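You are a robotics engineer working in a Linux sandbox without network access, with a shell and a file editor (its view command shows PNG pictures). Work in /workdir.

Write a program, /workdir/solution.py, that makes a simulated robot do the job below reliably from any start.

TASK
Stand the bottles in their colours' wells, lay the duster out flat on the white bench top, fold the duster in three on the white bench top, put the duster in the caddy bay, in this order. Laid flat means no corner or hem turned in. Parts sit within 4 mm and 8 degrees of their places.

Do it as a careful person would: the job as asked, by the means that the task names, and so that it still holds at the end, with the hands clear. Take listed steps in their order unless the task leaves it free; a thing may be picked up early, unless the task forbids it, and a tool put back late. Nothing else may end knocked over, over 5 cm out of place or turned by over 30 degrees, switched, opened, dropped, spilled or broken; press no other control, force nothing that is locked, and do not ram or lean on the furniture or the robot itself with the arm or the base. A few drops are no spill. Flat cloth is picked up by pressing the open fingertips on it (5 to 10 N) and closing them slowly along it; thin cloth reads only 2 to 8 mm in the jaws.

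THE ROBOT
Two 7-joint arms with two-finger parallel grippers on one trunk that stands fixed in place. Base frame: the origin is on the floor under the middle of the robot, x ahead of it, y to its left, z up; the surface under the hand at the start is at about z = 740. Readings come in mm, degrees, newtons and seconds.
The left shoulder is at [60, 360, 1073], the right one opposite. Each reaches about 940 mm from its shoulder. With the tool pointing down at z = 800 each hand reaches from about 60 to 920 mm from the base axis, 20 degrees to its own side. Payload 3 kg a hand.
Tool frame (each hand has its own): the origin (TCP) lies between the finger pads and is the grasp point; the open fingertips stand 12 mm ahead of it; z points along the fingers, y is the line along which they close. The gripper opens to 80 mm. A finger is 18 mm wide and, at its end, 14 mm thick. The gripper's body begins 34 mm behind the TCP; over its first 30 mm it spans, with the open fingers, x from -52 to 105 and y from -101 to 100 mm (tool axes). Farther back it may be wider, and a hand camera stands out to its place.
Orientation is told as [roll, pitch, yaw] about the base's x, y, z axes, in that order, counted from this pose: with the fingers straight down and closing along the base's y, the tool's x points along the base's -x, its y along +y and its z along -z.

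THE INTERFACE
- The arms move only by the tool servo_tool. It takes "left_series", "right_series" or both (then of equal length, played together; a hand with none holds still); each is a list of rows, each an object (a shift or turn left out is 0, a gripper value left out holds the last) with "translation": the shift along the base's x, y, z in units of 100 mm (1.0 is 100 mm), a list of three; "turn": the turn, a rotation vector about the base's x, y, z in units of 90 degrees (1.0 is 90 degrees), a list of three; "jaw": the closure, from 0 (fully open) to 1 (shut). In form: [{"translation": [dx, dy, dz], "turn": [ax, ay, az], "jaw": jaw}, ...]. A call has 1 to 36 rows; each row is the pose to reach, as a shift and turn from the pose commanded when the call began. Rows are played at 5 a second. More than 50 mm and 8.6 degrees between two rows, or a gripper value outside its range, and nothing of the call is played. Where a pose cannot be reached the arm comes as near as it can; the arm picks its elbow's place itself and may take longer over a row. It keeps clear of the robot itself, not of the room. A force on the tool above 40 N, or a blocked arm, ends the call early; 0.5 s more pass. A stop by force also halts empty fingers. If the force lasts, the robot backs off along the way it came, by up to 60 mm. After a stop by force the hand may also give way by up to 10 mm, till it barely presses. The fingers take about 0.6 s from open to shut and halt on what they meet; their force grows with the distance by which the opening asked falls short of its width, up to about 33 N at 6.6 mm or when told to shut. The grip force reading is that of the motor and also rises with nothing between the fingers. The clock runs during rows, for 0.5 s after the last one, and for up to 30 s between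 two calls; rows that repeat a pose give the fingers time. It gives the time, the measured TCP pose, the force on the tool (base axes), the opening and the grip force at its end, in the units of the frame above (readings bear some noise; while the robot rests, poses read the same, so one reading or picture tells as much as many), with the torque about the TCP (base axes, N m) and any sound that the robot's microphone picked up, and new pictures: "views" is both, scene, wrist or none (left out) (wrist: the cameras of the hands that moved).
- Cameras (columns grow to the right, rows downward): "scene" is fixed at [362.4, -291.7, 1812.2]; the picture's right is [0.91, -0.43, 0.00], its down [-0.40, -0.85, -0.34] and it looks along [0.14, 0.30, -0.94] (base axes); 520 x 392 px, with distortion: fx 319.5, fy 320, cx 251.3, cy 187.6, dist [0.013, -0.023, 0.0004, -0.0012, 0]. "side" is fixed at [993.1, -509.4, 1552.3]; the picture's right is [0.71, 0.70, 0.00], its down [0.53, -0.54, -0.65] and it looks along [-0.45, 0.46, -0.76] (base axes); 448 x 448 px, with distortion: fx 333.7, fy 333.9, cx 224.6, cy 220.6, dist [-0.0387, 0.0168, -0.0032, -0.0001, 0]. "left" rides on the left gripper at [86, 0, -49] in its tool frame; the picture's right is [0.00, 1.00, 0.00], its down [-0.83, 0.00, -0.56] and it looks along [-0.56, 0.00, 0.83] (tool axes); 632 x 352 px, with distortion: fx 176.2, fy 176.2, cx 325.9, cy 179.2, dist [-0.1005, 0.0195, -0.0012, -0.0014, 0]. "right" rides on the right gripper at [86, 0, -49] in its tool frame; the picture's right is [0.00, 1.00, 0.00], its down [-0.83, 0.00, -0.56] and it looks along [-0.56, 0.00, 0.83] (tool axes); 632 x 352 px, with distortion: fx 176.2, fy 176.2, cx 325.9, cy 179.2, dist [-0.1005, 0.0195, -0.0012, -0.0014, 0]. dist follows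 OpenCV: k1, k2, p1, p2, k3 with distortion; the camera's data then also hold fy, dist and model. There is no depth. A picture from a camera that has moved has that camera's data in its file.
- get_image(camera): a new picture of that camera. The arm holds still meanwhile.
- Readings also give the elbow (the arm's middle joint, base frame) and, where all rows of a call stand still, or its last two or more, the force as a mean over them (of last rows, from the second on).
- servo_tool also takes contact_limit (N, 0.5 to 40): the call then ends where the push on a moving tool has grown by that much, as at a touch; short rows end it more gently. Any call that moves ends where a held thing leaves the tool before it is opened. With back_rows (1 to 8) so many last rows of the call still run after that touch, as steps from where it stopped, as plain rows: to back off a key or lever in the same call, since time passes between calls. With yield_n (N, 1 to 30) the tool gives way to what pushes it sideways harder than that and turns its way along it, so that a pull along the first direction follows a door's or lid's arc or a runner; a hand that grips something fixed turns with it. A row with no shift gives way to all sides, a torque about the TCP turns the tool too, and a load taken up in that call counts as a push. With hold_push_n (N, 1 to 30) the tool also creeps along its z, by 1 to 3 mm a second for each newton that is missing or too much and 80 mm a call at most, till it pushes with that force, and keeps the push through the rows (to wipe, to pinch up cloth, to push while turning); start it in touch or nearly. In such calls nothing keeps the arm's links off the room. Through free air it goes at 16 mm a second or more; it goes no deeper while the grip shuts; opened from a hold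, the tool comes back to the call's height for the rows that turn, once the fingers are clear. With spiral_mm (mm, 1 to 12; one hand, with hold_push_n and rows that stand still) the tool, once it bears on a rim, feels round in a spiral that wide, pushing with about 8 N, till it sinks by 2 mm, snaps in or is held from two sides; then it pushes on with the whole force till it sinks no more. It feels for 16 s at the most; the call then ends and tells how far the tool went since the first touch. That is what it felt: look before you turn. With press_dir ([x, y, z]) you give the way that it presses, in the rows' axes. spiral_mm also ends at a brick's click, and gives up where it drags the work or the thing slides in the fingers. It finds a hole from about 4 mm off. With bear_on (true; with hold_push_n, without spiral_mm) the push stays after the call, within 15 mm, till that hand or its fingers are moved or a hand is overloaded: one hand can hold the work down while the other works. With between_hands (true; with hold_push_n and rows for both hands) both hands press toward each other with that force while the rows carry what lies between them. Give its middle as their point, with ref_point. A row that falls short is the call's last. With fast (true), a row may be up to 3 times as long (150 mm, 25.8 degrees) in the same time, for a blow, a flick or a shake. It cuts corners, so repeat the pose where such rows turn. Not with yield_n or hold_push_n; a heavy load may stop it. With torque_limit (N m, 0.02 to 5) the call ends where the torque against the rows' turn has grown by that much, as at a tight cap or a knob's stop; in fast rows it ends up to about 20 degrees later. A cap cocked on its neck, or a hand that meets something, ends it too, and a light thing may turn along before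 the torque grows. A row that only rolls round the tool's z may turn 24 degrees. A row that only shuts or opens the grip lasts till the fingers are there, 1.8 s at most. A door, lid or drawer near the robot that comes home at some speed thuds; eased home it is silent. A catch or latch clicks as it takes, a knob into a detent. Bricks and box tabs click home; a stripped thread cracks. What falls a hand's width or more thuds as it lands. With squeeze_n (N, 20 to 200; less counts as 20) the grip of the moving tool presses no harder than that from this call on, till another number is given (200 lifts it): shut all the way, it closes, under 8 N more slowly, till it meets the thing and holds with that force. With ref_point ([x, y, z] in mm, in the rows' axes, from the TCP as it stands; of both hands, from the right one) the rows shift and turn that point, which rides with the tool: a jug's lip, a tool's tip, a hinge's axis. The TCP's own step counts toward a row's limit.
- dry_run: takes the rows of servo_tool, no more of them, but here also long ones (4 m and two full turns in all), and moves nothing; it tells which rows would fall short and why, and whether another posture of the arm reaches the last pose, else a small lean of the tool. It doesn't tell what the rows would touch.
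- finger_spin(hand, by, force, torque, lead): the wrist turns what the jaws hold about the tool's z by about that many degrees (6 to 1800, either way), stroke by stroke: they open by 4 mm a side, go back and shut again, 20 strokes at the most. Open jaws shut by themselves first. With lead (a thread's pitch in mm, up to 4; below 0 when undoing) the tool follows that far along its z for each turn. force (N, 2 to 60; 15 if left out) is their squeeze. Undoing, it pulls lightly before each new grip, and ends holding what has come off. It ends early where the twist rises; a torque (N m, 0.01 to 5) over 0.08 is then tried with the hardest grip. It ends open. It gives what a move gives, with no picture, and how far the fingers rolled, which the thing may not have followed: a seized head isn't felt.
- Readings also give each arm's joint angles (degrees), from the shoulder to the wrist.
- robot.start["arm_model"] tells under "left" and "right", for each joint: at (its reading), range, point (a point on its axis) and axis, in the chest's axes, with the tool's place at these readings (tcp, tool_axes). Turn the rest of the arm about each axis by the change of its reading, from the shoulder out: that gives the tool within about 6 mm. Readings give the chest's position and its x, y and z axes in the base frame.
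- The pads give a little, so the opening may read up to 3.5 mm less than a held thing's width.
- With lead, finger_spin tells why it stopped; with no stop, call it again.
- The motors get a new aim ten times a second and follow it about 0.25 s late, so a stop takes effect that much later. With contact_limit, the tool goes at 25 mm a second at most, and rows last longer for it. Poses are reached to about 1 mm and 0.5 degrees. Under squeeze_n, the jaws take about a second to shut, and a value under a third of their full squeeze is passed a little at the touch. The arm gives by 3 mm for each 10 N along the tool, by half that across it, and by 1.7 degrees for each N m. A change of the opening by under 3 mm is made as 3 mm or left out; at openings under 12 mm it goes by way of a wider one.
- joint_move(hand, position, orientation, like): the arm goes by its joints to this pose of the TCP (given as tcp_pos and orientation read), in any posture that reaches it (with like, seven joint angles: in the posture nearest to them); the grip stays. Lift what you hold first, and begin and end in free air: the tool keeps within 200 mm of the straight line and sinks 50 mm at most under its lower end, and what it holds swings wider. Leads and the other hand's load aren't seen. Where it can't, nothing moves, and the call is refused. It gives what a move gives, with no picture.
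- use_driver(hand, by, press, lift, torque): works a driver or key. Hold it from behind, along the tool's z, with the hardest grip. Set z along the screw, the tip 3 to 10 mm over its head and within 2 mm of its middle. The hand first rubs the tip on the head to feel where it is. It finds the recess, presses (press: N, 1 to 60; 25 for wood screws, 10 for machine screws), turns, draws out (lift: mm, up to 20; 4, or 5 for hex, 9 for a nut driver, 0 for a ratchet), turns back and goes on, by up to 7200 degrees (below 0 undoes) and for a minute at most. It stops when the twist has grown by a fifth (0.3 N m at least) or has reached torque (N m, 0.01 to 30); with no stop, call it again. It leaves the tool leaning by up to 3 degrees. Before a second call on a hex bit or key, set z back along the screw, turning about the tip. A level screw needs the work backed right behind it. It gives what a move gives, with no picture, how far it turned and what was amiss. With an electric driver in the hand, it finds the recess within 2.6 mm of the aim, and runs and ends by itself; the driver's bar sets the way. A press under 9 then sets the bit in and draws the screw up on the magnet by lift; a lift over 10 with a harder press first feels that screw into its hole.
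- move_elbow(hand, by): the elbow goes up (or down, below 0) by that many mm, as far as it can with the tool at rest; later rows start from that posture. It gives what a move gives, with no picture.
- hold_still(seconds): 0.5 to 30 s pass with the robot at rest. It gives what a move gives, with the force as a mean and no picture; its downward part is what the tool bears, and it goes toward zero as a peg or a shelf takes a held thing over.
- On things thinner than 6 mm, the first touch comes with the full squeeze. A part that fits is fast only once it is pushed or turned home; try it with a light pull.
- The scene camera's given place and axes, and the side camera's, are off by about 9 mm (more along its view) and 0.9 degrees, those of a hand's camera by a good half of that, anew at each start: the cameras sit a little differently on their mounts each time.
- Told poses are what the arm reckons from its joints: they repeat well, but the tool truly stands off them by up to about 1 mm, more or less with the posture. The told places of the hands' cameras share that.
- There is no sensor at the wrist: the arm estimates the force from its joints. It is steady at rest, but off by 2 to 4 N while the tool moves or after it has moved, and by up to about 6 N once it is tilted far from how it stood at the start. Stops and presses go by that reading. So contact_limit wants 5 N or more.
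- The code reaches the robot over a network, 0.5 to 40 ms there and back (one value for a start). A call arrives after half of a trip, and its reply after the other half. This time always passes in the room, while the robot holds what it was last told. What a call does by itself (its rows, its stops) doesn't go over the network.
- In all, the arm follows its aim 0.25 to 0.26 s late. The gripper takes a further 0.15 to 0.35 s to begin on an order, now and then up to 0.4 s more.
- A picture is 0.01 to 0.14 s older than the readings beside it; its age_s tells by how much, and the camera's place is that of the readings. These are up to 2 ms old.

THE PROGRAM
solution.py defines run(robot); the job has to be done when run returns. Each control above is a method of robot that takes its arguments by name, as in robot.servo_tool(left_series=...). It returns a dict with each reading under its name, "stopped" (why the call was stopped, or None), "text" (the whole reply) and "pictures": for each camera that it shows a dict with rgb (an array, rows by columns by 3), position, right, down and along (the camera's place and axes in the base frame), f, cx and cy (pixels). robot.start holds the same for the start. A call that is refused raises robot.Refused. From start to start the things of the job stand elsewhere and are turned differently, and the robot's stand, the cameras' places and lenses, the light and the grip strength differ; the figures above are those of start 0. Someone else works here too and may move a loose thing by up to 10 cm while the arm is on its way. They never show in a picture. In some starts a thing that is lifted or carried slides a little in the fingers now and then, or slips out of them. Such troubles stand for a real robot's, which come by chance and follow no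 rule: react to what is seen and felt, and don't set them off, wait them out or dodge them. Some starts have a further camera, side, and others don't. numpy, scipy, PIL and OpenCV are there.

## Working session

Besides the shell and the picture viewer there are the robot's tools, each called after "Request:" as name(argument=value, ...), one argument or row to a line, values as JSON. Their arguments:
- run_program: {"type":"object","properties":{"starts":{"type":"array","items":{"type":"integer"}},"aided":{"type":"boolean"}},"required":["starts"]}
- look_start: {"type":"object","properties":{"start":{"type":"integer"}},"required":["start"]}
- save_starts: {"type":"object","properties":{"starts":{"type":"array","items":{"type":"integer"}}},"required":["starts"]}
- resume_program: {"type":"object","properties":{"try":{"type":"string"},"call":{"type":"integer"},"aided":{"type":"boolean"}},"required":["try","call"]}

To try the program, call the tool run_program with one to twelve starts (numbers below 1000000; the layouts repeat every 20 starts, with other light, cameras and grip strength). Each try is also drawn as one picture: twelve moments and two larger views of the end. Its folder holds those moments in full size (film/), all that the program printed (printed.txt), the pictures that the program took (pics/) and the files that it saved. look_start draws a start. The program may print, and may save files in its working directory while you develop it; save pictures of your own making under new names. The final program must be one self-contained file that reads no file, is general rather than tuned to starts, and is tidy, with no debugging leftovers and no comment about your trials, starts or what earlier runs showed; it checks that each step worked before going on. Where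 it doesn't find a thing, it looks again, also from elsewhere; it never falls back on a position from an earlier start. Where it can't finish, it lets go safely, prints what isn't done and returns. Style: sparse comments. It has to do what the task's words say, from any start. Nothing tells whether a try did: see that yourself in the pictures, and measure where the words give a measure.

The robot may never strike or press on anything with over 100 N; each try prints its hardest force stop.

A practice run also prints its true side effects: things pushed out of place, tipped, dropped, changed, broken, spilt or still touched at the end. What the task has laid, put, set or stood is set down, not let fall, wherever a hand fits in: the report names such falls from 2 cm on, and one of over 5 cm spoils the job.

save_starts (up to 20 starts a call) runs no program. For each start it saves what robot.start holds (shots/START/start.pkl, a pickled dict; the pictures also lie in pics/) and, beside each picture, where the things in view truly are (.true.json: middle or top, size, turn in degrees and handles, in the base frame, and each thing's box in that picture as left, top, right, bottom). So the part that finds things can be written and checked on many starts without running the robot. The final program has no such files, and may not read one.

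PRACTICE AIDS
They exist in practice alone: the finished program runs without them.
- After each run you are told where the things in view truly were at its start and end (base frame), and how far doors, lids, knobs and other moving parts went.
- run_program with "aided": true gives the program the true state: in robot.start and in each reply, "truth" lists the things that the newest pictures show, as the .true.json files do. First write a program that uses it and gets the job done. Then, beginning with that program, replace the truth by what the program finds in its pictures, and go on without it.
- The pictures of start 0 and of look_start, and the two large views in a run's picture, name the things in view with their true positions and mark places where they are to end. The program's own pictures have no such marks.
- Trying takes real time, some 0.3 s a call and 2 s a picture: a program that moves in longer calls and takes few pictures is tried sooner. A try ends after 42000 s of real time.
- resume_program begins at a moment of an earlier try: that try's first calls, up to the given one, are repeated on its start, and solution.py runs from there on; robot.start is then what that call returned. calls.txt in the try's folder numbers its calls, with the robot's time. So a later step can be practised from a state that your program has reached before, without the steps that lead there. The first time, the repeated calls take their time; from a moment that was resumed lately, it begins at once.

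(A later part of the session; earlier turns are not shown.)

View /tmp/o.png

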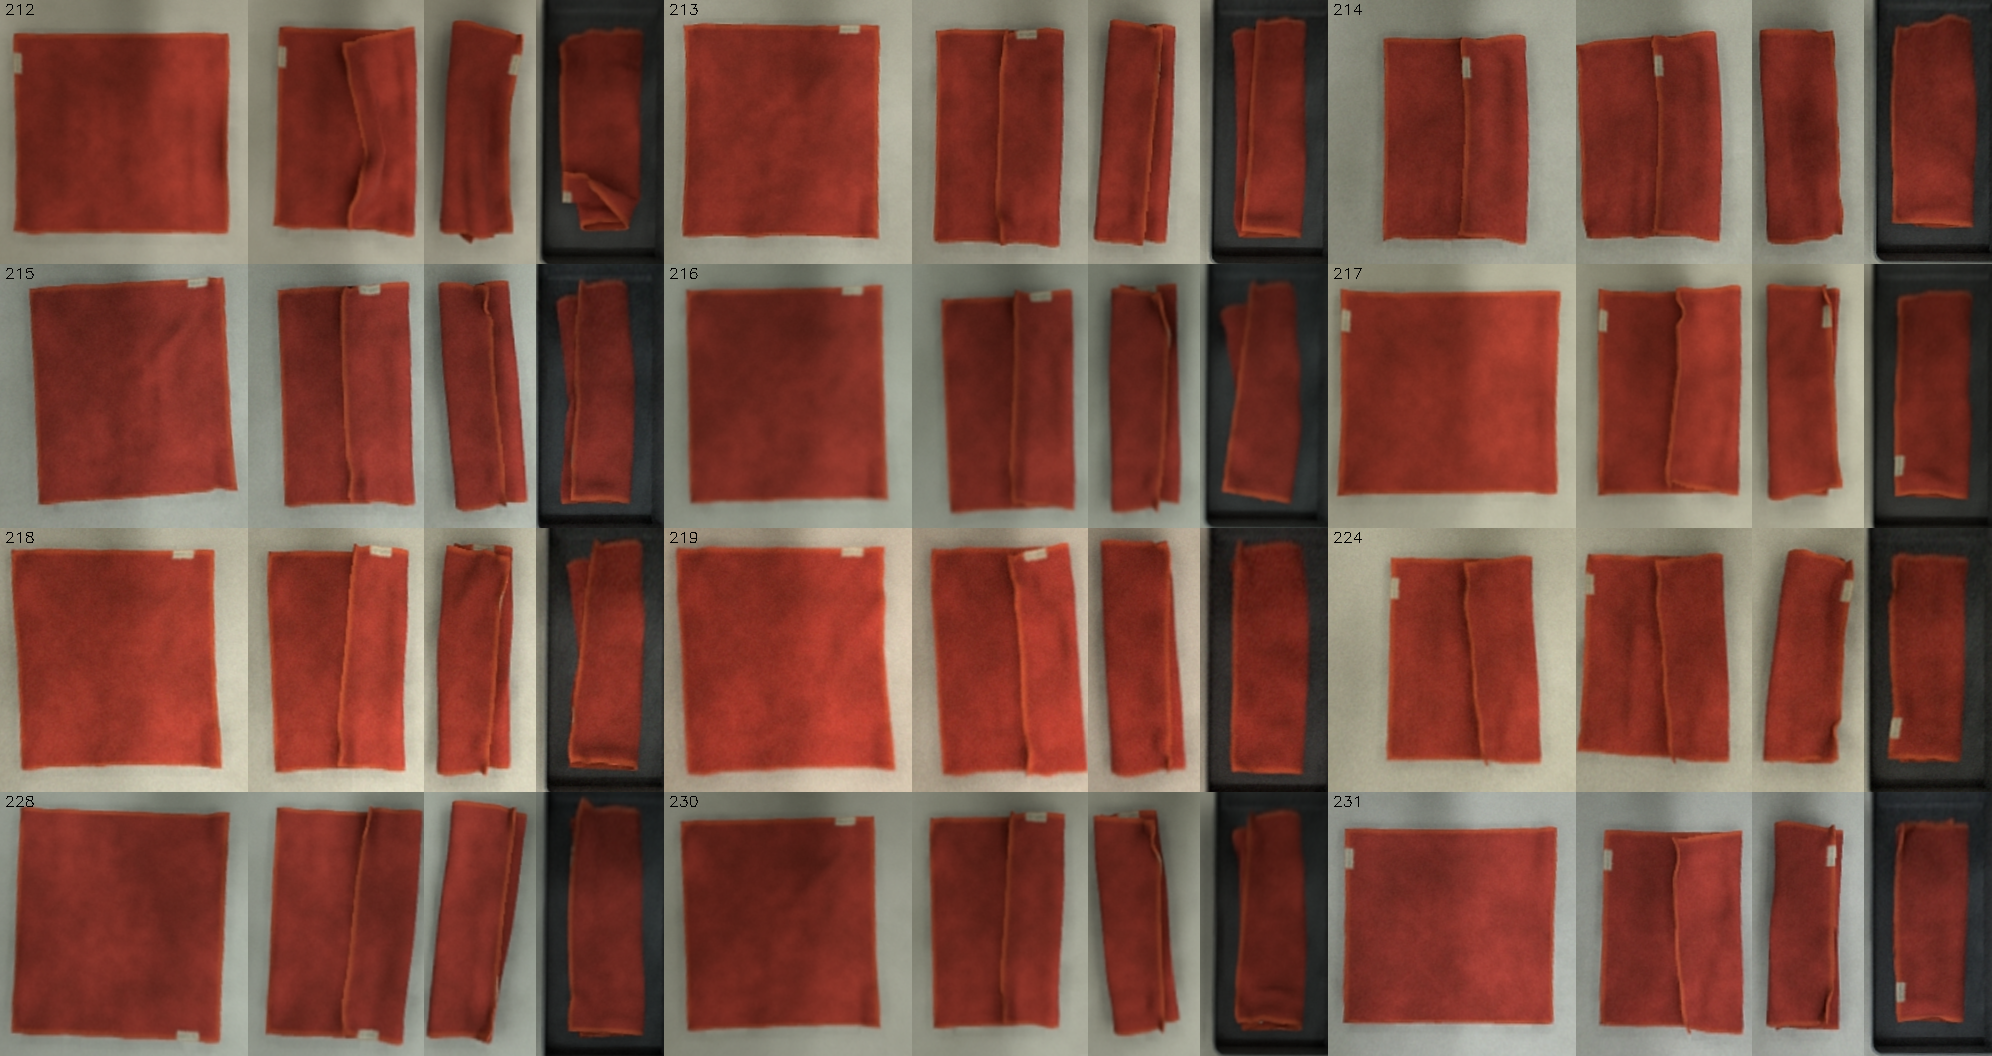

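```bash
cd /workdir; cat src/f_duster.py
```

```text
class DusterWork:
    """Lays the duster out by two corners, folds its near and far thirds in, and lays the strip in the bay."""

    # A pinch's way in a fold: run, rise, share of a longer flap's extra way, lean and slack in the hem.
    # It opens at the third point, where the flap slants steeply and its slack hem can spring open.
    FOLD = ((22, 46, 0, 0, 10), (60, 59, 0.5, 20, 14), (103, 48, 1, 42, 4), (143, 52, 1, 42, 4), (143, 78, 1, 0, 4))

    def __init__(self, arms, bench):
        self.arms, self.bench = arms, bench
        self.near = self.duster = self.span = self.depth = None

    def run(self):
        self.near = WORKSPACE.xy[self.bench.cloth].mean(0) if self.bench.cloth.any() else self.spot()
        for _ in range(8):
            self.lay_flat()
            with contextlib.suppress(Retry):
                for thirds in (3, 2, 1):
                    self.advance(thirds)
                return
        raise Failed('the duster did not stay folded')

    def advance(self, thirds):
        """Makes the next fold or stows the strip; tries again for as long as a miss leaves the duster as it was."""
        for missed in range(4):
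            try:
                if thirds == 1:
                    self.stow(missed)
                    return
                self.fold(3 - thirds, missed)
            except Retry:
                self.let_go()
            self.look()
            if self.folded_to(thirds - 1):
                return
            if self.thirds() != thirds:
                break
        raise Retry

    def thirds(self):
        """How many thirds of its depth the duster covers; None if it is no such oblong."""
        duster = self.duster
        for thirds, filled in ((1, 0.8), (2, 0.87), (3, 0.92)):
            width, length = sorted((self.span, thirds * self.depth / 3))
            if (-15 < duster.width - width < 30 and -8 < duster.length - length < 40
                    and duster.area > filled * duster.length * duster.width):
                return thirds
        return None

    def folded_to(self, thirds):
        return self.thirds() == thirds and self.duster.flap((1 if thirds == 2 else -1, 0)) > 0.22 * self.depth

    def spot(self):
        """The middle of the place where the duster is laid out, with room round it for the hands."""
        bench, xy, free = self.bench, WORKSPACE.xy, self.bench.obstacles(70)
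        rooms = [xy[..., 0] - bench.edge - 150, bench.caddy.distance(xy) - 260]
        rooms += [WORKSPACE.read(free, xy + (185, y)) for y in (-150, -50, 50, 150)]
        rooms += [np.linalg.norm(xy + (-117, y) - SHOULDER[hand], axis=-1) - 280 for hand, y in zip(HANDS, (115, -115))]
        cost = np.linalg.norm(xy - (480, 0), axis=-1) - 20 * np.minimum(np.min(rooms, 0), 25)
        return xy.reshape(-1, 2)[cost.argmin()]

    def look(self):
        arms, bench = self.arms, self.bench
        for shift in (0, 0, 60, -50, 0):
            hand, side = ('right', 1) if np.linalg.norm(self.near - SHOULDER['right']) < 700 else ('left', -1)
            arms.ready(hand)
            over = pose(self.near + (0, 55 * side), 965, 90 * side, 20)
            views = bench.look({hand: [arms.raised(hand, max(arms.pose(hand)[2], HOVER_Z)), over]}, opening=80)
            if arms.pose(hand)[2] < HOVER_Z - 10:
                arms.park(hand)
                continue
            try:
                self.duster = Duster(views, self.near, bench.caddy)
            except Retry:
                bench.survey(shift)
                self.near = WORKSPACE.xy[bench.cloth].mean(0) if bench.cloth.any() else self.near
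                continue
            off, self.near = np.linalg.norm(self.duster.middle - self.near), self.duster.middle
            if off < 35:
                return self.duster
        raise Failed('the duster was not found')

    def grips(self, a, b, bite):
        """The ways to take a side by both ends: for each hand its corner, the way along the side and its pose."""
        duster = self.duster
        for ends in sorted(itertools.permutations(((a, 1), (b, -1))), key=lambda e: duster.outline[e[1][0]] @ (0.07, 1)):
            holds = [duster.hold(index, way, bite) for index, way in ends]
            places = [pose(xy, BENCH + 14, wrist_yaw(hand, yaw)) for hand, (xy, yaw) in zip(HANDS, holds)]
            apart = (places[0] - places[1])[:2]
            if np.linalg.norm(apart) > 125 and apart[1] > -40 and all(map(self.has_room, places)):
                yield {hand: (*end, place) for hand, end, place in zip(HANDS, ends, places)}

    def has_room(self, place):
        bench = self.bench
        return place[0] > bench.edge + 25 and bench.caddy.distance(under_hand(place)).min() > 10 and bench.off_leaflet(place)

    def can_take(self, grips, onward):
        return self.arms.reaches({hand: [place + 140 * UP, place, *onward[hand]] for hand, (_, _, place) in grips.items()})

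    def take(self, grips, bite):
        ways = {hand: [place + 140 * UP, place + 70 * UP] for hand, (_, _, place) in grips.items()}
        places = {}
        for view, (hand, (index, way, place)) in zip(self.bench.look(ways, opening=bite.opening), grips.items()):
            close = Duster([view], place[:2], self.bench.caddy)
            gaps = np.linalg.norm(close.outline - self.duster.outline[index], axis=1)
            if gaps.min() > 22:
                raise Retry
            xy = next((close.hold(corner, way, bite)[0] for corner in close.corners if gaps[corner] < 8), place)
            places[hand] = pose(xy, *place[2:])
        self.pinch(places)
        return places

    def press(self, places, push):
        arms = self.arms
        if not arms.move({hand: [place + 45 * UP, place + 8 * UP] for hand, place in places.items()}, step=(30, 8)):
            raise Retry
        arms.bear_down(places, push)

    def pinch(self, places):
        self.press(places, 8)
        self.arms.stay(places, opening=0, squeeze_n=40)
        self.carry({hand: self.arms.pose(hand) + 12 * UP for hand in places}, step=6)

    def carry(self, ways, **options):
        if not self.arms.move(ways, **options) or not all(map(self.holds, ways)):
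            raise Retry

    def holds(self, hand):
        return 1.2 < self.arms.width(hand) < 25

    def release(self, hands, opening=40):
        self.arms.stay(hands, opening=opening)
        self.arms.move({hand: self.arms.pose(hand) + 60 * UP for hand in hands}, step=12)

    def let_go(self):
        """Lays down what is still held, over the bench, and takes the hands off it and apart."""
        arms = self.arms
        held = {hand: arms.pose(hand) for hand in HANDS if self.holds(hand)}
        if held:
            middle, shift = np.mean(list(held.values()), 0), np.zeros(2)
            if middle[2] > BENCH + 120:
                off = self.spot() - middle[:2]
                shift = off + (90 * np.sign(off[0]), -np.clip(off[1], -130, 130))
            arms.move({hand: [p + pose((0, shift[1]), 0), pose(p[:2] + shift, min(p[2], BENCH + 30), p[3])]
                       for hand, p in held.items()}, step=15)
        if low := [hand for hand in HANDS if hand in held or arms.pose(hand)[2] < BENCH + 120]:
            self.release(low)
        if arms.pose('left')[1] - arms.pose('right')[1] < 140:
            arms.move({hand: arms.pose(hand) + pose((0, y), 30) for hand, y in zip(HANDS, (70, -70))}, step=20)

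    def abreast(self, span, sense, *points):
        return {hand: [pose(self.spot() + (sense * x, side * span / 2), BENCH + z, -90 * side) for x, z in points]
                for hand, side in zip(HANDS, (1, -1))}

    def hoist(self, places, sense, top):
        """Ways that lift a held side and turn it crosswise with the hands at a steady distance."""
        start = np.array([places[hand] for hand in HANDS]) + 50 * UP
        side = (start[0] - start[1])[:2]
        span, askew = np.linalg.norm(side) - 3, heading(-across(side))
        goal = np.concatenate(list(self.abreast(span, sense, top).values()))
        rows = [start]
        for turned, moved in ((0.35, 0.1), (0.7, 0.4), (1, 1)):
            row = start + turned * (goal - start)
            middle = (start + moved * (goal - start)).mean(0)[:2]
            row[:, :2] = middle + np.outer((1, -1), span / 2 * toward(90 + (1 - turned) * askew))
            rows.append(row)
        return dict(zip(HANDS, np.swapaxes(rows, 0, 1)))

    def spread(self, a, b, bite, overturn):
        """Lifts the duster by the ends of one side, draws that taut and trails it down; tells whether it could."""
        arms, top = self.arms, (-180, 280)

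        def apart():
            return np.linalg.norm((arms.pose('left') - arms.pose('right'))[:3])

        for grips in self.grips(a, b, bite):
            sense = grips['left' if overturn else 'right'][1]
            if self.can_take(grips, self.hoist({hand: grip[2] for hand, grip in grips.items()}, sense, top)):
                break
        else:
            return False
        places = self.take(grips, bite)
        self.near = self.spot()
        self.carry(self.hoist(places, sense, top), step=(20, 25, 25, 25), rest=2)
        taut = not arms.move(self.abreast(DUSTER_LENGTH - 32, sense, top), step=1.5, contact_limit=5)
        self.carry(self.abreast(apart() - 5 * taut, sense, top, (65, 55), (105, 32)), step=(5, 18, 12))
        self.release(HANDS, PINCH)
        return True

    def drag(self, ends, bite):
        """Draws the duster by one of these corners toward where that would lie when laid out; tells whether it could."""
        arms, duster, spot = self.arms, self.duster, self.spot()
        for index, way in sorted(ends, key=lambda end: duster.outline[end[0]] @ (duster.middle - spot - (60, 0))):
            xy, yaw = duster.hold(index, way, bite)
            outward = unit(xy - duster.middle)
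            target = spot + np.clip(170 * outward, -115, 115)
            for hand in nearest_hands(xy):
                arms.park(OTHER[hand])
                for turn in sorted((wrist_yaw(hand, yaw), wrist_yaw(hand, yaw + 180)), key=abs):
                    place, goal = pose(xy, BENCH + 14, turn), pose(target, BENCH + 30, turn)
                    if self.has_room(place) and arms.reaches({hand: [place + 140 * UP, place, goal]}):
                        arms.move({hand: place + 140 * UP}, opening=bite.opening)
                        self.pinch({hand: place})
                        self.carry({hand: goal}, step=15)
                        self.release([hand], PINCH)
                        self.near = target - 110 * outward
                        return True
        return False

    def hang_out(self, missed):
        """Lifts the duster near a corner, also out of the bay, lets it hang and trails it down in the open."""
        arms, bench, duster, spot = self.arms, self.bench, self.duster, self.spot()
        caddy, xy = bench.caddy, duster.grid.xy
        room = np.min([ndimage.distance_transform_edt(duster.mask), xy[..., 0] - bench.edge - 25,
                       np.maximum(caddy.in_bay(xy) - 35, caddy.distance(xy) - 45),
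                       np.linalg.norm(xy - SHOULDER['right'], axis=-1) - 285], 0)
        score = 20 * np.minimum(room, 20 + 4 * missed) - np.linalg.norm(xy - duster.likeliest_corner(), axis=-1)
        xy = xy.reshape(-1, 2)[np.where(duster.mask, score, -np.inf).argmax()]
        hand = nearest_hands(xy)[0]
        place = pose(xy, bench.floor(xy) + 19, (0, 90, 45, -45)[missed] * np.sign(MIDDLE_YAW[hand]))
        if not self.has_room(place):
            place[3] = heading(-caddy.axes[1])
        arms.park(OTHER[hand])
        arms.move({hand: place + 200 * UP}, opening=40 + 10 * missed)
        self.pinch({hand: place})
        self.near = spot
        way = [pose(spot + (0, y), BENCH + z) for y, z in ((-130, 360), (-130, 310), (150, 35))]
        self.carry({hand: [place + 340 * UP, *way]}, step=20)
        self.release([hand], PINCH)

    def smooth(self):
        """Strokes each diagonal out to its length; then each hand wipes over its corner while the other holds."""
        arms = self.arms
        tips = np.array([self.duster.corner(index, skip=15)[0] for index in self.duster.corners])
        for pair in sorted((tips[::2], tips[1::2]), key=lambda pair: -np.linalg.norm(pair[0] - pair[1])):
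            ends = pair[np.argsort(-pair[:, 1])]
            lacking = np.hypot(DUSTER_LENGTH, DUSTER_WIDTH) - np.linalg.norm(ends[0] - ends[1])
            stroke = min(lacking / 2 + 3, 25)
            outward = {hand: pose(unit(a - b), 0) for hand, a, b in zip(HANDS, ends, ends[::-1])}
            places = {hand: pose(tip, BENCH + 14, wrist_yaw(hand, heading(-outward[hand]))) - 45 * outward[hand]
                      for hand, tip in zip(HANDS, ends)}
            for hand, place in places.items():
                if not self.bench.off_leaflet(place + (stroke + 55) * outward[hand]):
                    place[3] = 0
            arms.move({hand: place + 90 * UP for hand, place in places.items()}, opening=0)
            self.press(places, 4)
            if stroke > 2:
                arms.move({hand: arms.pose(hand) + stroke * outward[hand] for hand in HANDS}, step=2, hold_push_n=4)
            for hand in HANDS:
                wipe = ((0, 4), (55, 4), (55, 30), (0, 30), (0, 6), (0, 0))
                arms.move({hand: [arms.pose(hand) + run * outward[hand] + rise * UP for run, rise in wipe]},
                          step=(2, 5, 15, 30, 12, 2))
            arms.move({hand: arms.pose(hand) + 90 * UP for hand in HANDS}, step=15)

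    def in_place(self):
        duster = self.duster
        return (len(duster.corners) == 4 and duster.openness() > 0.6 and np.abs(duster.long_axis).min() < 0.3
                and np.abs(duster.middle - self.spot()).max() < 70 and duster.outline[:, 0].min() > self.bench.edge + 10
                and self.bench.caddy.distance(duster.outline).min() > 108)

    def lay_flat(self):
        smoothed = doubted = missed = plain = stuck = openness = 0
        dragged = False
        for _ in range(30):
            duster = self.look()
            stuck = stuck + 1 if abs(duster.openness() - openness) < 0.04 and (openness < 0.7 or missed) else 0
            creased, openness = sum(map(len, duster.creases())), duster.openness()
            try:
                if self.in_place() and openness > (0.93 if creased else 0.85):
                    open_enough = openness > (np.inf, 0.985, 0.97, 0.94)[smoothed]
                    flat = open_enough and creased <= 40 * doubted and (smoothed == 3 or not duster.blunt_corners())
                    if flat:
                        crosswise = abs(duster.long_axis[1]) > 0.7
                        self.span, self.depth = (DUSTER_LENGTH, DUSTER_WIDTH)[::1 if crosswise else -1]
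                        if all(self.plan_fold(stage, Bite(15, 3, PINCH)) for stage in (0, 1)):
                            return
                    elif smoothed < (1 if creased else 3):
                        smoothed += 1
                        self.smooth()
                        continue
                    doubted += open_enough and not flat
                inset = (8 if openness < 0.8 else 3) + 3 * (missed % 4)
                bite = Bite(max(15, 2 * inset), inset, PINCH + 6 * (missed % 4))
                smoothed, sides = 0, duster.sides()[missed // 2:]
                for score, a, b in sides[:6] * (stuck < 4):
                    overturn = duster.turned_under(a, b) or plain > 2 or stuck > missed
                    if (dragged or self.in_place() or score > sides[0][0] - 0.3) and self.spread(a, b, bite, overturn):
                        dragged, plain = False, 0 if overturn else plain + 1
                        break
                else:
                    dragged = not dragged and stuck < 4 and any(
                        self.drag(((a, 1), (b, -1)), bite) for _, a, b in sides[:3])
                    if not dragged:
                        self.hang_out(missed % 4)
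                        openness = 0
                missed = 0
            except Retry:
                missed += 1
                self.let_go()
        raise Failed('the duster could not be laid flat')

    def plan_fold(self, stage, bite):
        """The grips for the first or second fold, and each hand's way counted from its grip; or None."""
        duster, sense = self.duster, 1 - 2 * stage
        a, b = (duster.corners[(duster.outline[duster.corners] @ (sense, side * sense)).argmin()] for side in (-1, 1))
        along = unit(duster.outline[b] - duster.outline[a])
        extra = 0.48 * (self.depth - DUSTER_WIDTH) + 16 * stage
        for grips in self.grips(a, b, bite):
            ways = {hand: np.array([
                pose((run + share * extra) * across(along) + way * slack * along, rise + share * extra / 2, 0, 0, -way * lean)
                for run, rise, share, lean, slack in self.FOLD]) for hand, (_, way, _) in grips.items()}
            if self.can_take(grips, {hand: grips[hand][2] + way for hand, way in ways.items()}):
                return grips, ways
        return None

    def fold(self, stage, missed):
        arms, bite = self.arms, Bite(15 + 4 * missed, 3, PINCH)
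        if not (plan := self.plan_fold(stage, bite)):
            raise Retry
        grips, ways = plan
        places = self.take(grips, bite)
        self.carry({hand: places[hand] + way[:3] for hand, way in ways.items()}, step=9)
        arms.stay(HANDS, opening=50)
        arms.move({hand: places[hand] + way[3:] for hand, way in ways.items()}, step=8)
        self.near = self.near + unit(ways['left'][-1, :2]) * self.depth / 6

    def stow(self, missed):
        arms, caddy, hand = self.arms, self.bench.caddy, 'right'
        self.bench.look_into_caddy()
        duster = self.look()
        if caddy.distance(duster.outline).min() < 35:
            raise Retry
        along = duster.long_axis * np.sign(duster.long_axis[1])
        place = pose(duster.middle - (self.span / 2 - 14 - 4 * missed) * along, BENCH + 19, heading(along) - 90)
        arms.move({hand: place + 140 * UP}, opening=50)
        self.pinch({hand: place})
        yaw, start, end = heading(-caddy.axes[1]), 52 + self.span / 4, 30 - self.span / 2
        # Close to its shoulder the arm needs the wrist leaning outward.
        lean = np.clip((np.linalg.norm(caddy.place((end, BAY_ROW)) - SHOULDER[hand]) - 303) / 3.6, -13, 0)
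        way = [pose(caddy.place((x, BAY_ROW + 6)), BENCH + z, yaw, 0, roll)
               for x, z, roll in ((start, 330, 0), (start, self.span + 6, 0), (end + 28, 60, lean), (end, 32, lean))]
        self.carry({hand: [pose(duster.middle, BENCH + 330, place[3]), way[0]]}, step=(15, 10), rest=12)
        self.near = caddy.place((0, BAY_ROW))
        self.carry({hand: way[1:]}, step=12)
        self.release([hand])
        # An arcing pat lays down the top layer's corner at the end that was held.
        pat = [pose(caddy.place((end + x, BAY_ROW + y)), CADDY_FLOOR + z, yaw, 0, lean)
               for x, y, z in ((11, -6, 52), (-3, 20, 47), (-10, 32, 34), (-11, 33, 20))]
        arms.stay([hand], opening=0)
        arms.move({hand: pat}, step=4, contact_limit=10, rest=1)
        self.release([hand], 0)
        self.centre()

    def centre(self):
        """Slides the folded duster to the middle of the bay under the fingertips."""
        arms, caddy, hand, first = self.arms, self.bench.caddy, 'right', None
        for nudges in itertools.count():
            duster = self.duster = Duster(self.bench.look_into_caddy(), self.near, caddy, CADDY_FLOOR + 10)
            if self.thirds() != 1 or caddy.in_bay(duster.outline).min() < -8:
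                raise Retry
            extent = np.percentile(caddy.local(duster.grid.xy[duster.mask]), (3, 97), axis=0)
            first, shift = first or duster, caddy.place((1.5, BAY_ROW + 0.7)) - caddy.place(extent.mean(0))
            turn = (heading(caddy.axes[0]) - heading(duster.long_axis) + 90) % 180 - 90
            if nudges == 3 or duster.width > first.width + 5 or (np.linalg.norm(shift) < 2.5 and abs(turn) < 4):
                return
            place = pose(duster.middle, CADDY_FLOOR + 21.5 - nudges / 2, heading(-caddy.axes[1]) - turn / 2, -10)
            arms.move({hand: [place + 200 * UP, place + 30 * UP]}, opening=80)
            arms.move({hand: place}, step=4, contact_limit=8)
            arms.move({hand: arms.pose(hand) + pose(shift, 0, turn)}, step=2, turn=1.5, rest=1)
            arms.move({hand: arms.pose(hand) + 60 * UP}, step=12)
```

```bash
cd /workdir; cat src/c_cloth.py src/d_bench.py src/z_run.py; cat dev/t60.py dev/t70.py
```

```text
def cloth_mask(views, grid, caddy, z=BENCH + 4):
    """The largest red patch on the bench or in the bay on which the views agree."""
    layers = np.array([view.sample(view.colour('red'), at_height(grid.xy, z)) for view in views])
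    seen = np.isfinite(layers).any(0)
    red = seen & (np.nan_to_num(layers, nan=1).min(0) > 0.5)
    red &= (caddy.distance(grid.xy) > 200) | (caddy.local(grid.xy)[..., 1] > BAY_ROW - BAY_HALF[1])
    labels, count = ndimage.label(ndimage.binary_opening(red))
    sizes = np.bincount(labels.ravel())[1:] * grid.cell ** 2
    if not count or sizes.max() < 3500:
        return np.zeros_like(red)
    return ndimage.binary_fill_holes(labels == 1 + sizes.argmax())


def without_notches(mask, span):
    closed = mask.astype(np.uint8)
    for angle in range(0, 180, 9):
        stroke = np.zeros((span + 1,) * 2, np.uint8)
        cv2.line(stroke, *(np.round(span / 2 * (1 + side * toward(angle))).astype(int) for side in (-1, 1)), 1)
        closed |= cv2.morphologyEx(mask.astype(np.uint8), cv2.MORPH_CLOSE, stroke | stroke[::-1, ::-1])
    return closed


class Duster:
    """The duster's outline (anticlockwise, a point every millimetre), how much like a hem it is, and its corners."""

    def __init__(self, views, near, caddy, z=BENCH + 3):
        grid = Grid(near - 330, near + 330, 1.0)
        mask = cloth_mask(views, grid, caddy, z)
        if not mask.any():
            raise Retry
        contour = max(cv2.findContours(without_notches(mask, 38), cv2.RETR_EXTERNAL, cv2.CHAIN_APPROX_NONE)[0], key=len)
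        rim = ndimage.gaussian_filter1d(grid.low + contour[:, 0, ::-1], 2, axis=0, mode='wrap')
        run = np.cumsum(np.linalg.norm(rim - np.roll(rim, 1, 0), axis=1))
        self.outline = np.stack([np.interp(np.arange(run[-1]), run, axis, period=run[-1]) for axis in rim.T], 1)
        self.polygon = self.outline.astype(np.float32)
        self.area = cv2.contourArea(self.polygon)

        middle, size, turn = cv2.minAreaRect(self.polygon)
        self.middle, (self.width, self.length) = np.array(middle), sorted(size)
        self.long_axis = toward(turn + 90 * (size[1] > size[0]))

        hue = known_mean([view.sample((view.hue + 180) % 360 + view.hidden, at_height(grid.xy, z)) for view in views])
        self.grid, self.mask = grid, mask
        self.hem_map = ramp(np.nan_to_num(hue - np.median(hue[mask])), 1.5, 3.5) * mask
        self.inward = across((np.roll(self.outline, -3, 0) - np.roll(self.outline, 3, 0)).T).T / 6
        band = self.outline + 2.5 * self.inward
        shown = np.flatnonzero(grid.read(mask, band))
        self.hem = np.interp(np.arange(len(band)), shown, grid.read(self.hem_map, band[shown]), period=len(band))

        ahead = heading((np.roll(self.outline, -20, 0) - self.outline).T)
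        self.bend = bend = (ahead - np.roll(ahead, 20) + 180) % 360 - 180
        self.corners = np.flatnonzero((bend == ndimage.maximum_filter1d(bend, 51, mode='wrap')) & (bend > 35))

    def part(self, start, length):
        return (start + np.arange(0, length, np.sign(length))) % len(self.outline)

    def depth(self, xy):
        return cv2.pointPolygonTest(self.polygon, (float(xy[0]), float(xy[1])), True)

    def corner(self, index, way=1, skip=5):
        """A corner's tip, the way along the side that leaves it anticlockwise (1) or clockwise (-1), and inward."""
        lines = []
        for sense in (way, -way):
            points = self.outline[self.part(index + skip * sense, 28 * sense)]
            lines.append((points.mean(0), unit(points[14:].mean(0) - points[:14].mean(0))))
        along = lines[0][1]
        normals = np.array([across(direction) for _, direction in lines])
        offsets = [(point - self.outline[index]) @ normal for (point, _), normal in zip(lines, normals)]
        tip = self.outline[index] + np.linalg.solve(normals.T @ normals + 0.05 * np.eye(2), offsets @ normals)
        return tip, along, way * across(along)

    def likeliest_corner(self):
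        return self.outline[(ndimage.uniform_filter1d(self.hem, 50, mode='wrap') + self.bend / 150).argmax()]

    def blunt_corners(self):
        return [index for index in self.corners if self.depth(self.corner(index, skip=24)[0]) < -8]

    def hold(self, index, way, bite):
        """Where, and at which yaw, both fingertips stand on the cloth beside a corner, closing across its side."""
        tip, along, inward = self.corner(index, way)
        places = [tip + run * along + (bite.inset + bite.opening / 2) * inward for run in range(bite.run, 50, 3)]
        on_cloth = (xy for xy in places if self.depth(xy + (bite.opening / 2 + 7) * inward) > 9)
        return next(on_cloth, places[-1]), heading(along)

    def sides(self):
        """Pairs of corners, with a score for being the two ends of one hem, the best first."""
        found = []
        for a, b in itertools.permutations(self.corners, 2):
            length, chord = (b - a) % len(self.outline), np.linalg.norm(self.outline[b] - self.outline[a])
            if 90 < chord < 1.1 * DUSTER_LENGTH and length < len(self.outline) / 2:
                ends = sum(self.hem[self.part(k + 4 * way, 30 * way)].mean() for k in (a, b) for way in (1, -1))
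                misfit = max(DUSTER_WIDTH - chord, 0) / 200 + max(length - DUSTER_LENGTH, 0) / 40
                found.append((4 * self.hem[self.part(a, length)].mean() + ends - misfit, a, b))
        return sorted(found, reverse=True)

    def openness(self):
        return self.area / (DUSTER_LENGTH * DUSTER_WIDTH)

    def creases(self):
        """The stretches of the outline that are a fold rather than hem."""
        labels, count = ndimage.label(ndimage.uniform_filter1d(self.hem, 8, mode='wrap') < 0.3)
        cut_off = [self.part(index - 20, 40) for index in self.blunt_corners()]
        stretches = (np.flatnonzero(labels == k + 1) for k in range(count))
        return [stretch for stretch in stretches if len(stretch) > 28 or np.isin(stretch, cut_off).any()]

    def turned_under(self, a, b):
        """Whether the folds away from this side mostly have their flap, with its hem, hidden underneath."""
        rays = self.outline + np.arange(7, 80)[:, None, None] * self.inward
        inner = ndimage.distance_transform_edt(self.mask) > 8
        on_top = self.grid.read(blur(self.hem_map, 1.5) * inner, rays).max(0) > 0.6
        free = self.part(b, (a - b) % len(self.outline))
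        return sum(np.isin(stretch, free).sum() * np.sign(0.5 - on_top[stretch].mean()) for stretch in self.creases()) > 0

    def flap(self, direction):
        """How far the top layer reaches in this direction from its fold to its hem."""
        rays = self.outline[self.inward @ direction > 0.9] + np.arange(8, 130)[:, None, None] * direction
        ended = (self.grid.read(blur(self.hem_map, 1.5), rays) > 0.5) | ~self.grid.read(self.mask, rays)
        return 8 + np.median(np.cumprod(~ended, 0).sum(0))


class Bench:
    """What has been seen of the bench and the things on it, and the ways between them."""

    SURVEY = (((400, 400, 15), (420, -400, 15)), ((470, 170, 20), (470, -130, 20)),
              ((560, 150, -5), (560, -150, -5)), ((640, 330, 25), (620, -330, 25)))

    def __init__(self, arms):
        self.arms = arms
        self.mounts = {hand: np.zeros(6) for hand in HANDS}
        self.edge = self.caddy = self.leaflet = self.cloth = None
        self.bottles = {}

    def view(self, hand):
        picture = self.arms.now.get('pictures', {}).get(hand)
        if picture is None:
            picture = self.arms.robot.get_image(camera=hand)['pictures'][hand]
        return View(picture, self.arms.pose(hand), self.arms.width(hand), self.mounts[hand])

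    def look(self, ways, **options):
        self.arms.move(ways, rest=2, views='wrist', **options)
        return [self.view(hand) for hand in ways]

    def sweep(self, shift=0):
        arms = self.arms
        arms.move({hand: arms.raised(hand, TRAVEL_Z) for hand in HANDS})
        return [view for stations in self.SURVEY for view in self.look(
            {hand: pose((x + shift, y), TRAVEL_Z, 0, pitch) for hand, (x, y, pitch) in zip(HANDS, stations)}, opening=80)]

    def explore(self):
        """Calibrates the hand cameras on their finger pads and on the wells, and finds everything."""
        for shift in (0, 60, -50):
            views, pads = self.sweep(shift), {}
            for k, hand in enumerate(HANDS):
                pads[hand] = find_pads(views[k::2])
                if pads[hand] is not None:
                    self.mounts[hand] = least_squares(lambda m: mount_error(views[k], pads[hand], m), np.zeros(6)).x
                views[k::2] = [View(view.picture, view.hand_pose, 80, self.mounts[hand]) for view in views[k::2]]
            wells, self.edge = find_wells(views[1::2]), find_edge(views)
            if not any(found is None for found in (wells, self.edge, *pads.values())):
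                break
        else:
            raise Failed('the caddy or the edge of the bench was not found')
        row = np.mean(list(wells.values()), 0)
        close = [self.look({'right': pose(row + offset, HOVER_Z, yaw, pitch)})[0]
                 for offset, yaw, pitch in (((0, 40), 75, 10), ((0, -40), -75, 10), ((50, 0), 0, 25))]
        self.mounts['right'], wells = fit_mount(close, pads['right'], self.mounts['right'], wells)
        self.caddy = Caddy(wells, views[1::2])
        self.take_stock(views)

    def take_stock(self, views):
        self.leaflet = find_leaflet(views, self.edge, self.caddy)
        for colour in HUES:
            home = self.home(colour)
            self.bottles[colour] = home if stands_in_well(views, home) else find_bottle(views, colour)
        self.cloth = cloth_mask(views, WORKSPACE, self.caddy, BENCH + 10)
        if self.bottles['red']:
            self.cloth &= self.bottles['red'].distance(WORKSPACE.xy) > 8

    def home(self, colour):
        return Bottle(colour, at_height(self.caddy.well(colour), CADDY_FLOOR + CAP_HEIGHT))

    def survey(self, shift=0):
        self.arms.park(*HANDS)
        views = self.sweep(shift)
        self.caddy.follow(views[1::2])
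        self.take_stock(views)

    def look_into_caddy(self):
        arms, caddy = self.arms, self.caddy
        if not arms.move({'right': arms.raised('right', 990)}):
            arms.park('right')
        views = [self.look({'right': pose(caddy.place(local), 990, 0, pitch)}, opening=80)[0]
                 for local, pitch in (((-20, 110), 10), ((140, 10), 30))]
        caddy.follow(views)
        return views

    def obstacles(self, lift=0, without=None):
        """For each cell, how far it is from whatever stands higher than lift."""
        grid = WORKSPACE
        blocked = self.cloth.astype(np.uint8) * (lift < 60)
        blocked[-1] = 1
        if self.leaflet is not None:
            beside = unit(self.leaflet[3] - self.leaflet[0]) * np.array([[-25], [-130], [130], [25]])
            cv2.fillConvexPoly(blocked, ((self.leaflet + beside - grid.low) / grid.cell)[:, ::-1].astype(np.int32), 1)
        distances = [grid.cell * (ndimage.distance_transform_edt(blocked == 0) - ndimage.distance_transform_edt(blocked))]
        if lift < 60:
            distances.append(self.caddy.distance(grid.xy))
        distances += [bottle.distance(grid.xy) for bottle in self.others(without) if bottle.cap[2] + 30 > BENCH + lift]
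        return np.min(distances, 0)

    def clearance(self, lift=0, without=None):
        return np.minimum(self.obstacles(lift, without), WORKSPACE.xy[..., 0] - self.edge)

    def off_leaflet(self, place):
        return WORKSPACE.read(self.obstacles(200), under_hand(place)).min() > -0.45 * (min(place[2] - BENCH, 60) + 34)

    def others(self, colour):
        return [bottle for bottle in self.bottles.values() if bottle and bottle.colour != colour]

    def finger_room(self, xy, z, colour):
        """How far these points are from the other bottles and, below its top, from the caddy's walls."""
        walls = np.maximum(self.caddy.in_bay(xy), self.caddy.distance(xy)).min() if z < CADDY_TOP + 3 else np.inf
        return min([walls] + [other.distance(xy).min() for other in self.others(colour)])

    def floor(self, xy):
        return CADDY_FLOOR if self.caddy.distance(xy) == 0 else BENCH

    def free_spot(self, near, room, hands, without=None, reach=740):
        grid = WORKSPACE
        cost = np.linalg.norm(grid.xy - near, axis=-1) + 20 * np.maximum(room - self.clearance(0, without), 0)
        cost[self.caddy.local(grid.xy)[..., 1] < CADDY_HALF[1]] = np.inf
        for hand in hands:
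            radius = np.linalg.norm(grid.xy - SHOULDER[hand], axis=-1)
            cost[(radius < 320) | (radius > reach)] = np.inf
        return grid.xy.reshape(-1, 2)[cost.argmin()]

    def route(self, hand, start, goal, clearance):
        """Waypoints of a short way on which a carried bottle touches nothing, or None."""
        grid = WORKSPACE
        nodes = grid.xy[::10, ::10].reshape(-1, 2)
        radius = np.linalg.norm(nodes - SHOULDER[hand], axis=1)
        nodes = np.vstack([start, goal, nodes[(radius > 300) & (radius < 770) & (grid.read(clearance, nodes) > 32)]])
        lengths = np.linalg.norm(nodes[:, None] - nodes, axis=-1)
        first, second = np.nonzero(lengths < 260)
        room = grid.read(clearance, np.linspace(nodes[first], nodes[second], 30))
        costs = np.zeros_like(lengths)
        costs[first, second] = 15 + lengths[first, second] * (1 + (np.maximum(55 - room, 0) / 8) ** 3).mean(0)
        came_from = dijkstra(costs, indices=1, return_predecessors=True)[1]
        chain = [0]
        while came_from[chain[-1]] >= 0:
            chain.append(came_from[chain[-1]])
        way = nodes[chain]
        trace = np.linspace(way[:-1], way[1:], 60)
        needed = np.minimum(31, grid.read(clearance, start) - 5 + 0.2 * np.linalg.norm(trace - start, axis=-1))
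        return way if len(way) > 1 and (grid.read(clearance, trace) >= needed).all() else None


def run(robot):
    arms = Arms(robot)
    bench = Bench(arms)
    bottles, duster = BottleWork(arms, bench), DusterWork(arms, bench)
    work, undone = bottles, 'the bottles are not all in their wells, and the duster is not put away'
    try:
        bench.explore()
        bottles.run()
        work, undone = duster, 'the duster does not lie folded in the bay'
        duster.run()
        work, undone = bottles, 'a bottle has left its well'
        bottles.confirm()
    except Exception as trouble:
        print(f'Not done: {undone} ({str(trouble) or type(trouble).__name__}).')
        with contextlib.suppress(robot.Refused):
            work.let_go()
    arms.park(*HANDS)
from lib import *
def rect(v,c,half,z,cell=1.25):
    g=Grid(c-half,c+half,cell); uv=v.project(at_height(g.xy,z)).astype(np.float32)
    return cv2.remap(v.picture['rgb'][...,::-1].copy(),uv[...,0],uv[...,1],cv2.INTER_CUBIC)[::-1,::-1].copy()
def stages(run):
    F=files(run,'right'); P=[hand_pose(loadpic(f)) for f in F]
    looks=[f for f,p in zip(F,P) if abs(p[2]-965)<6 and abs(p[3]-90)<4 and abs(p[4]-20)<4]
    bay=[f for f,p in zip(F,P) if abs(p[2]-990)<6 and abs(p[3])<4 and abs(p[4]-10)<4]
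    out=[]
    for f,half in ((looks[-4],(155,165)),(looks[-3],(110,165)),(looks[-1],(70,165))):
        v=view(f); out.append(np.rot90(rect(v,v.hand_pose[:2]-(0,55),np.array(half),BENCH+4)))
    v=view(bay[-1]); out.append(rect(v,v.hand_pose[:2]+(20,-73),np.array((165,80)),BENCH+12))
    im=np.hstack([o[:264,:o.shape[1]//8*8] for o in out]).copy(); cv2.putText(im,run.split('start')[1],(4,14),0,0.5,(0,0,0),1); return im
if __name__=='__main__':
    L=[stages(r) for r in rundirs(*sys.argv[1:])]
    while len(L)%3: L.append(L[0]*0)
    cv2.imwrite('/tmp/o.png',np.vstack([np.hstack(L[i:i+3]) for i in range(0,len(L),3)]))
from t60 import *
rows=[]
for run in rundirs(*sys.argv[1:]):
    F=files(run,'right'); P=[hand_pose(loadpic(f)) for f in F]; L=[]
    for f,p in zip(F,P):
        if abs(p[2]-965)<6 and abs(p[3]-90)<4 and abs(p[4]-20)<4: im=rect(view(f),p[:2]-(0,55),165,BENCH+4,3.0)
        elif abs(p[2]-990)<6 and abs(p[3])<4 and abs(p[4]-10)<4: im=rect(view(f),p[:2]+(20,-73),165,BENCH+12,3.0)
        else: continue
        im=im[:110,:110].copy(); cv2.putText(im,os.path.basename(f)[:3] if L else run[-3:],(2,10),0,0.35,(255,0,0),1); L.append(im)
    while len(L)%18: L.append(L[0]*0)
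    rows+=[np.hstack(L[i:i+18]) for i in range(0,len(L),18)]
cv2.imwrite('/tmp/o2.png',np.vstack(rows))
```

```bash
cd /workdir/dev; python t70.py 69 212 214 224 228; python t62.py 69; cat t62.py; tail -30 ../runs/069_start212/calls.txt | cut -c1-200; cat lib.py; cat ../src/run_s.py ../src/exp.py replay.py
```

```text
from t60 import *
L=[]
for run in rundirs(*sys.argv[1:]):
    F=files(run,'right'); P=[hand_pose(loadpic(f)) for f in F]
    bay=[f for f,p in zip(F,P) if abs(p[2]-990)<6 and abs(p[3])<4 and abs(p[4]-10)<4]
    for f in bay[1:] if len(F)>20 else bay:
        v=view(f); im=rect(v,v.hand_pose[:2]+(20,-73),np.array((165,80)),BENCH+12,1.0)[:330,:160].copy()
        cv2.putText(im,run.split('start')[1]+' '+os.path.basename(f)[:3],(4,14),0,0.5,(0,255,255),1); L.append(im)
while len(L)%12: L.append(L[0]*0)
cv2.imwrite('/tmp/o.png',np.vstack([np.hstack(L[i:i+12]) for i in range(0,len(L),12)]))
428 1113.6 s servo_tool
429 1120.8 s servo_tool
430 1121.9 s servo_tool
431 1123.4 s servo_tool
432 1124.7 s servo_tool
433 1131.1 s servo_tool
434 1131.8 s servo_tool
435 1133.3 s servo_tool
436 1134.7 s servo_tool
437 1138.2 s servo_tool
438 1140.1 s servo_tool
439 1144.7 s servo_tool
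440 1147.0 s servo_tool
441 1151.5 s servo_tool
442 1153.0 s servo_tool
443 1154.3 s servo_tool
444 1157.7 s servo_tool
445 1159.6 s servo_tool
446 1164.3 s servo_tool
447 1166.4 s servo_tool
448 1167.5 s servo_tool
449 1169.0 s servo_tool
450 1170.4 s servo_tool
451 1173.9 s servo_tool
452 1175.8 s servo_tool
453 1177.1 s servo_tool
454 1179.0 s servo_tool
455 1180.9 s servo_tool
456 1183.3 s servo_tool
457 1185.1 s joint_move
import sys,glob,json,pickle,time,os
sys.path.insert(0,'/workdir')
exec(''.join(open(f).read() for f in sorted(glob.glob('/workdir/src/[a-z]_*.py'))))
from mont import mont
np.set_printoptions(precision=2,suppress=True,linewidth=190)
_s=pickle.load(open('/workdir/shots/3/start.pkl','rb'))
def _mount():
    ts=[];Ms=[]
    for i in range(20):
        s=pickle.load(open(f'/workdir/shots/{i}/start.pkl','rb'))
        for h in HANDS:
            r,p,y=s[h+'_orientation']; R=tool_axes(np.r_[0,0,0,y,p,r]); pc=s['pictures'][h]
            ts.append((pc['position']-np.array(s[h+'_tcp_pos']))@R); Ms.append(np.array([pc[k] for k in('right','down','along')])@R)
    return np.mean(ts,0),np.mean(Ms,0)
MT,MA=_mount()
def loadpic(f):
    j=json.load(open(f[:-4]+'.json')); j['rgb']=cv2.imread(f)[...,::-1].copy(); j['position']=np.array(j['position']); return j
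def hand_pose(pc):
    A=np.array([pc[k] for k in('right','down','along')]); R=A.T@MA
    return np.r_[pc['position']-R@MT, Rotation.from_matrix(R@np.diag([-1.,1,-1])).as_euler('ZYX',degrees=True)]
def files(run,h): return sorted(glob.glob(f'/workdir/runs/{run}/pics/*_{h}.png'))
def view(f,m=np.zeros(6),opening=80):
    pc=loadpic(f); return View(pc,hand_pose(pc),opening,m)
def views(run,h):
    V=[view(f) for f in files(run,h)]; pads=find_pads(V[:4])
    m=least_squares(lambda m:mount_error(V[0],pads,m),np.zeros(6)).x
    return [view(f,m) for f in files(run,h)],pads,m
NAMES=dict(blue='glass cleaner bottle',red='bath cleaner bottle',yellow='wood polish bottle',green='air freshener bottle')
def truth(st):
    T={}
    for f in glob.glob(f'/workdir/shots/{st%20}/pics/*.true.json'): T.update({t['name']:t for t in json.load(open(f))['things']})
    for f in glob.glob(f'/workdir/runs/019_start{st%20+20}/truth2.pkl'): T={**pickle.load(open(f,'rb')),**T}
    return T
def load(run,name):
    pc,hp,w,m,T=pickle.load(open(glob.glob(f'/workdir/runs/{run}/v{name}.pkl')[0],'rb'))
    pc['rgb']=cv2.imdecode(pc['rgb'],1)[...,::-1].copy(); v=View(pc,hp,w,m); v.T=T; return v
def rundirs(n,*sts): return [os.path.basename(f) for f in sorted(glob.glob(f'/workdir/runs/{int(n):03d}_*')) if not sts or f.split('start')[-1] in sts]


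def run(robot):
    import json
    P = json.load(open('/workdir/dev/par.json'))
    run = P['runs'][P['k'] % len(P['runs'])]; P['k'] += 1; json.dump(P, open('/workdir/dev/par.json', 'w'))
    arms, bench, d = resume(robot, run); caddy, hand = bench.caddy, 'right'
    d.near = d.spot(); duster = d.look()
    d.span, d.depth = (270, 243) if duster.length > 279 else (243, 270)
    def tell(cam='left'):
        r = arms.robot.get_image(camera=cam); t = [t for t in r['truth'] if t['name'] == 'duster'][0]
        K = np.array([[*(caddy.local(np.array(k)) - (0, BAY_ROW)), k[2] - 744] for k in t['own_corners'] + [t['centre'], arms.pose(hand)[:3]]])
        o = np.argsort(-np.linalg.norm(K[:4] - K[5], axis=1))
        print('hand', *K[5].astype(int), 'tail', *K[o[:2]].mean(0).astype(int), 'mid', *K[4].astype(int), end=' | ')
    along = duster.long_axis * np.sign(duster.long_axis[1])
    place = pose(duster.middle - (d.span / 2 - 14) * along, BENCH + 19, heading(along) - 90)
    arms.move({hand: place + 140 * UP}, opening=50)
    d.pinch({hand: place}); print('w', arms.width(hand))
    yaw, end = heading(-caddy.axes[1]), 30 - d.span / 2
    lean = np.clip((np.linalg.norm(caddy.place((end, BAY_ROW)) - SHOULDER[hand]) - 303) / 3.6, -13, 0)
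    way = [pose(caddy.place((x, BAY_ROW + 3)), BENCH + z, yaw, 0, roll) for x, z, roll in eval(P['way'], dict(end=end, lean=lean, span=d.span))]
    d.carry({hand: [pose(duster.middle, BENCH + 330, place[3]), way[0]]}, step=(15, 10), rest=12)
    arms.move({'left': pose(caddy.place((0, 370)), 900, 0, 0, -50)})
    tell()
    for w in way[1:]:
        d.carry({hand: w}, step=12); tell()
    d.release([hand]); tell()
    d.near = caddy.place((0, BAY_ROW)); arms.park('left')
    Duster(bench.look_into_caddy(), d.near, caddy, CADDY_FLOOR + 10)
def resume(robot, run):
    S = pickle.load(open(f'/workdir/runs/{run}/state.pkl', 'rb'))
    arms = Arms(Spy(robot)); bench = Bench(arms)
    bench.mounts, bench.edge, bench.leaflet = S['mounts'], S['edge'], S['leaflet']
    bench.caddy = Caddy.__new__(Caddy); bench.caddy.__dict__ = S['caddy']
    bench.bottles = {c: Bottle(c, at_height(bench.caddy.well(c), CADDY_FLOOR + CAP_HEIGHT)) for c in HUES}
    bench.cloth = np.linalg.norm(WORKSPACE.xy - (bench.edge + 195, 30), axis=-1) < 100
    return arms, bench, DusterWork(arms, bench)
def dus(arms, tag='', cam='scene'):
    r = arms.robot.get_image(camera=cam)
    for t in r['truth']:
        if t['name'] == 'duster':
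            print(tag, np.array(t['own_corners']).astype(int).tolist(), t['lies_open'], t['top_z']); return np.array(t['own_corners'])
from lib import *
class Fake:
    """Replays a run's first looks so that Bench.explore gives the same state."""
    def __init__(s,run):
        s.F={h:[f for f in files(run,h) if not os.path.basename(f).startswith('000')] for h in HANDS}
    def move(s,*a,**k): return True
    raised=move
def bench_of(run):
    f=f'/workdir/runs/{run}/state.pkl'
    if not os.path.exists(f):
        a=Fake(run); b=Bench(a)
        b.view=lambda h: view(a.F[h].pop(0),b.mounts[h])
        b.explore()
        pickle.dump(dict(mounts=b.mounts,edge=b.edge,leaflet=b.leaflet,caddy=b.caddy.__dict__,n=0),open(f,'wb'))
    return pickle.load(open(f,'rb'))
if __name__=='__main__':
    for run in rundirs(*sys.argv[1:]):
        S=bench_of(run); print(run,S['caddy']['middle'],S['edge'])
```

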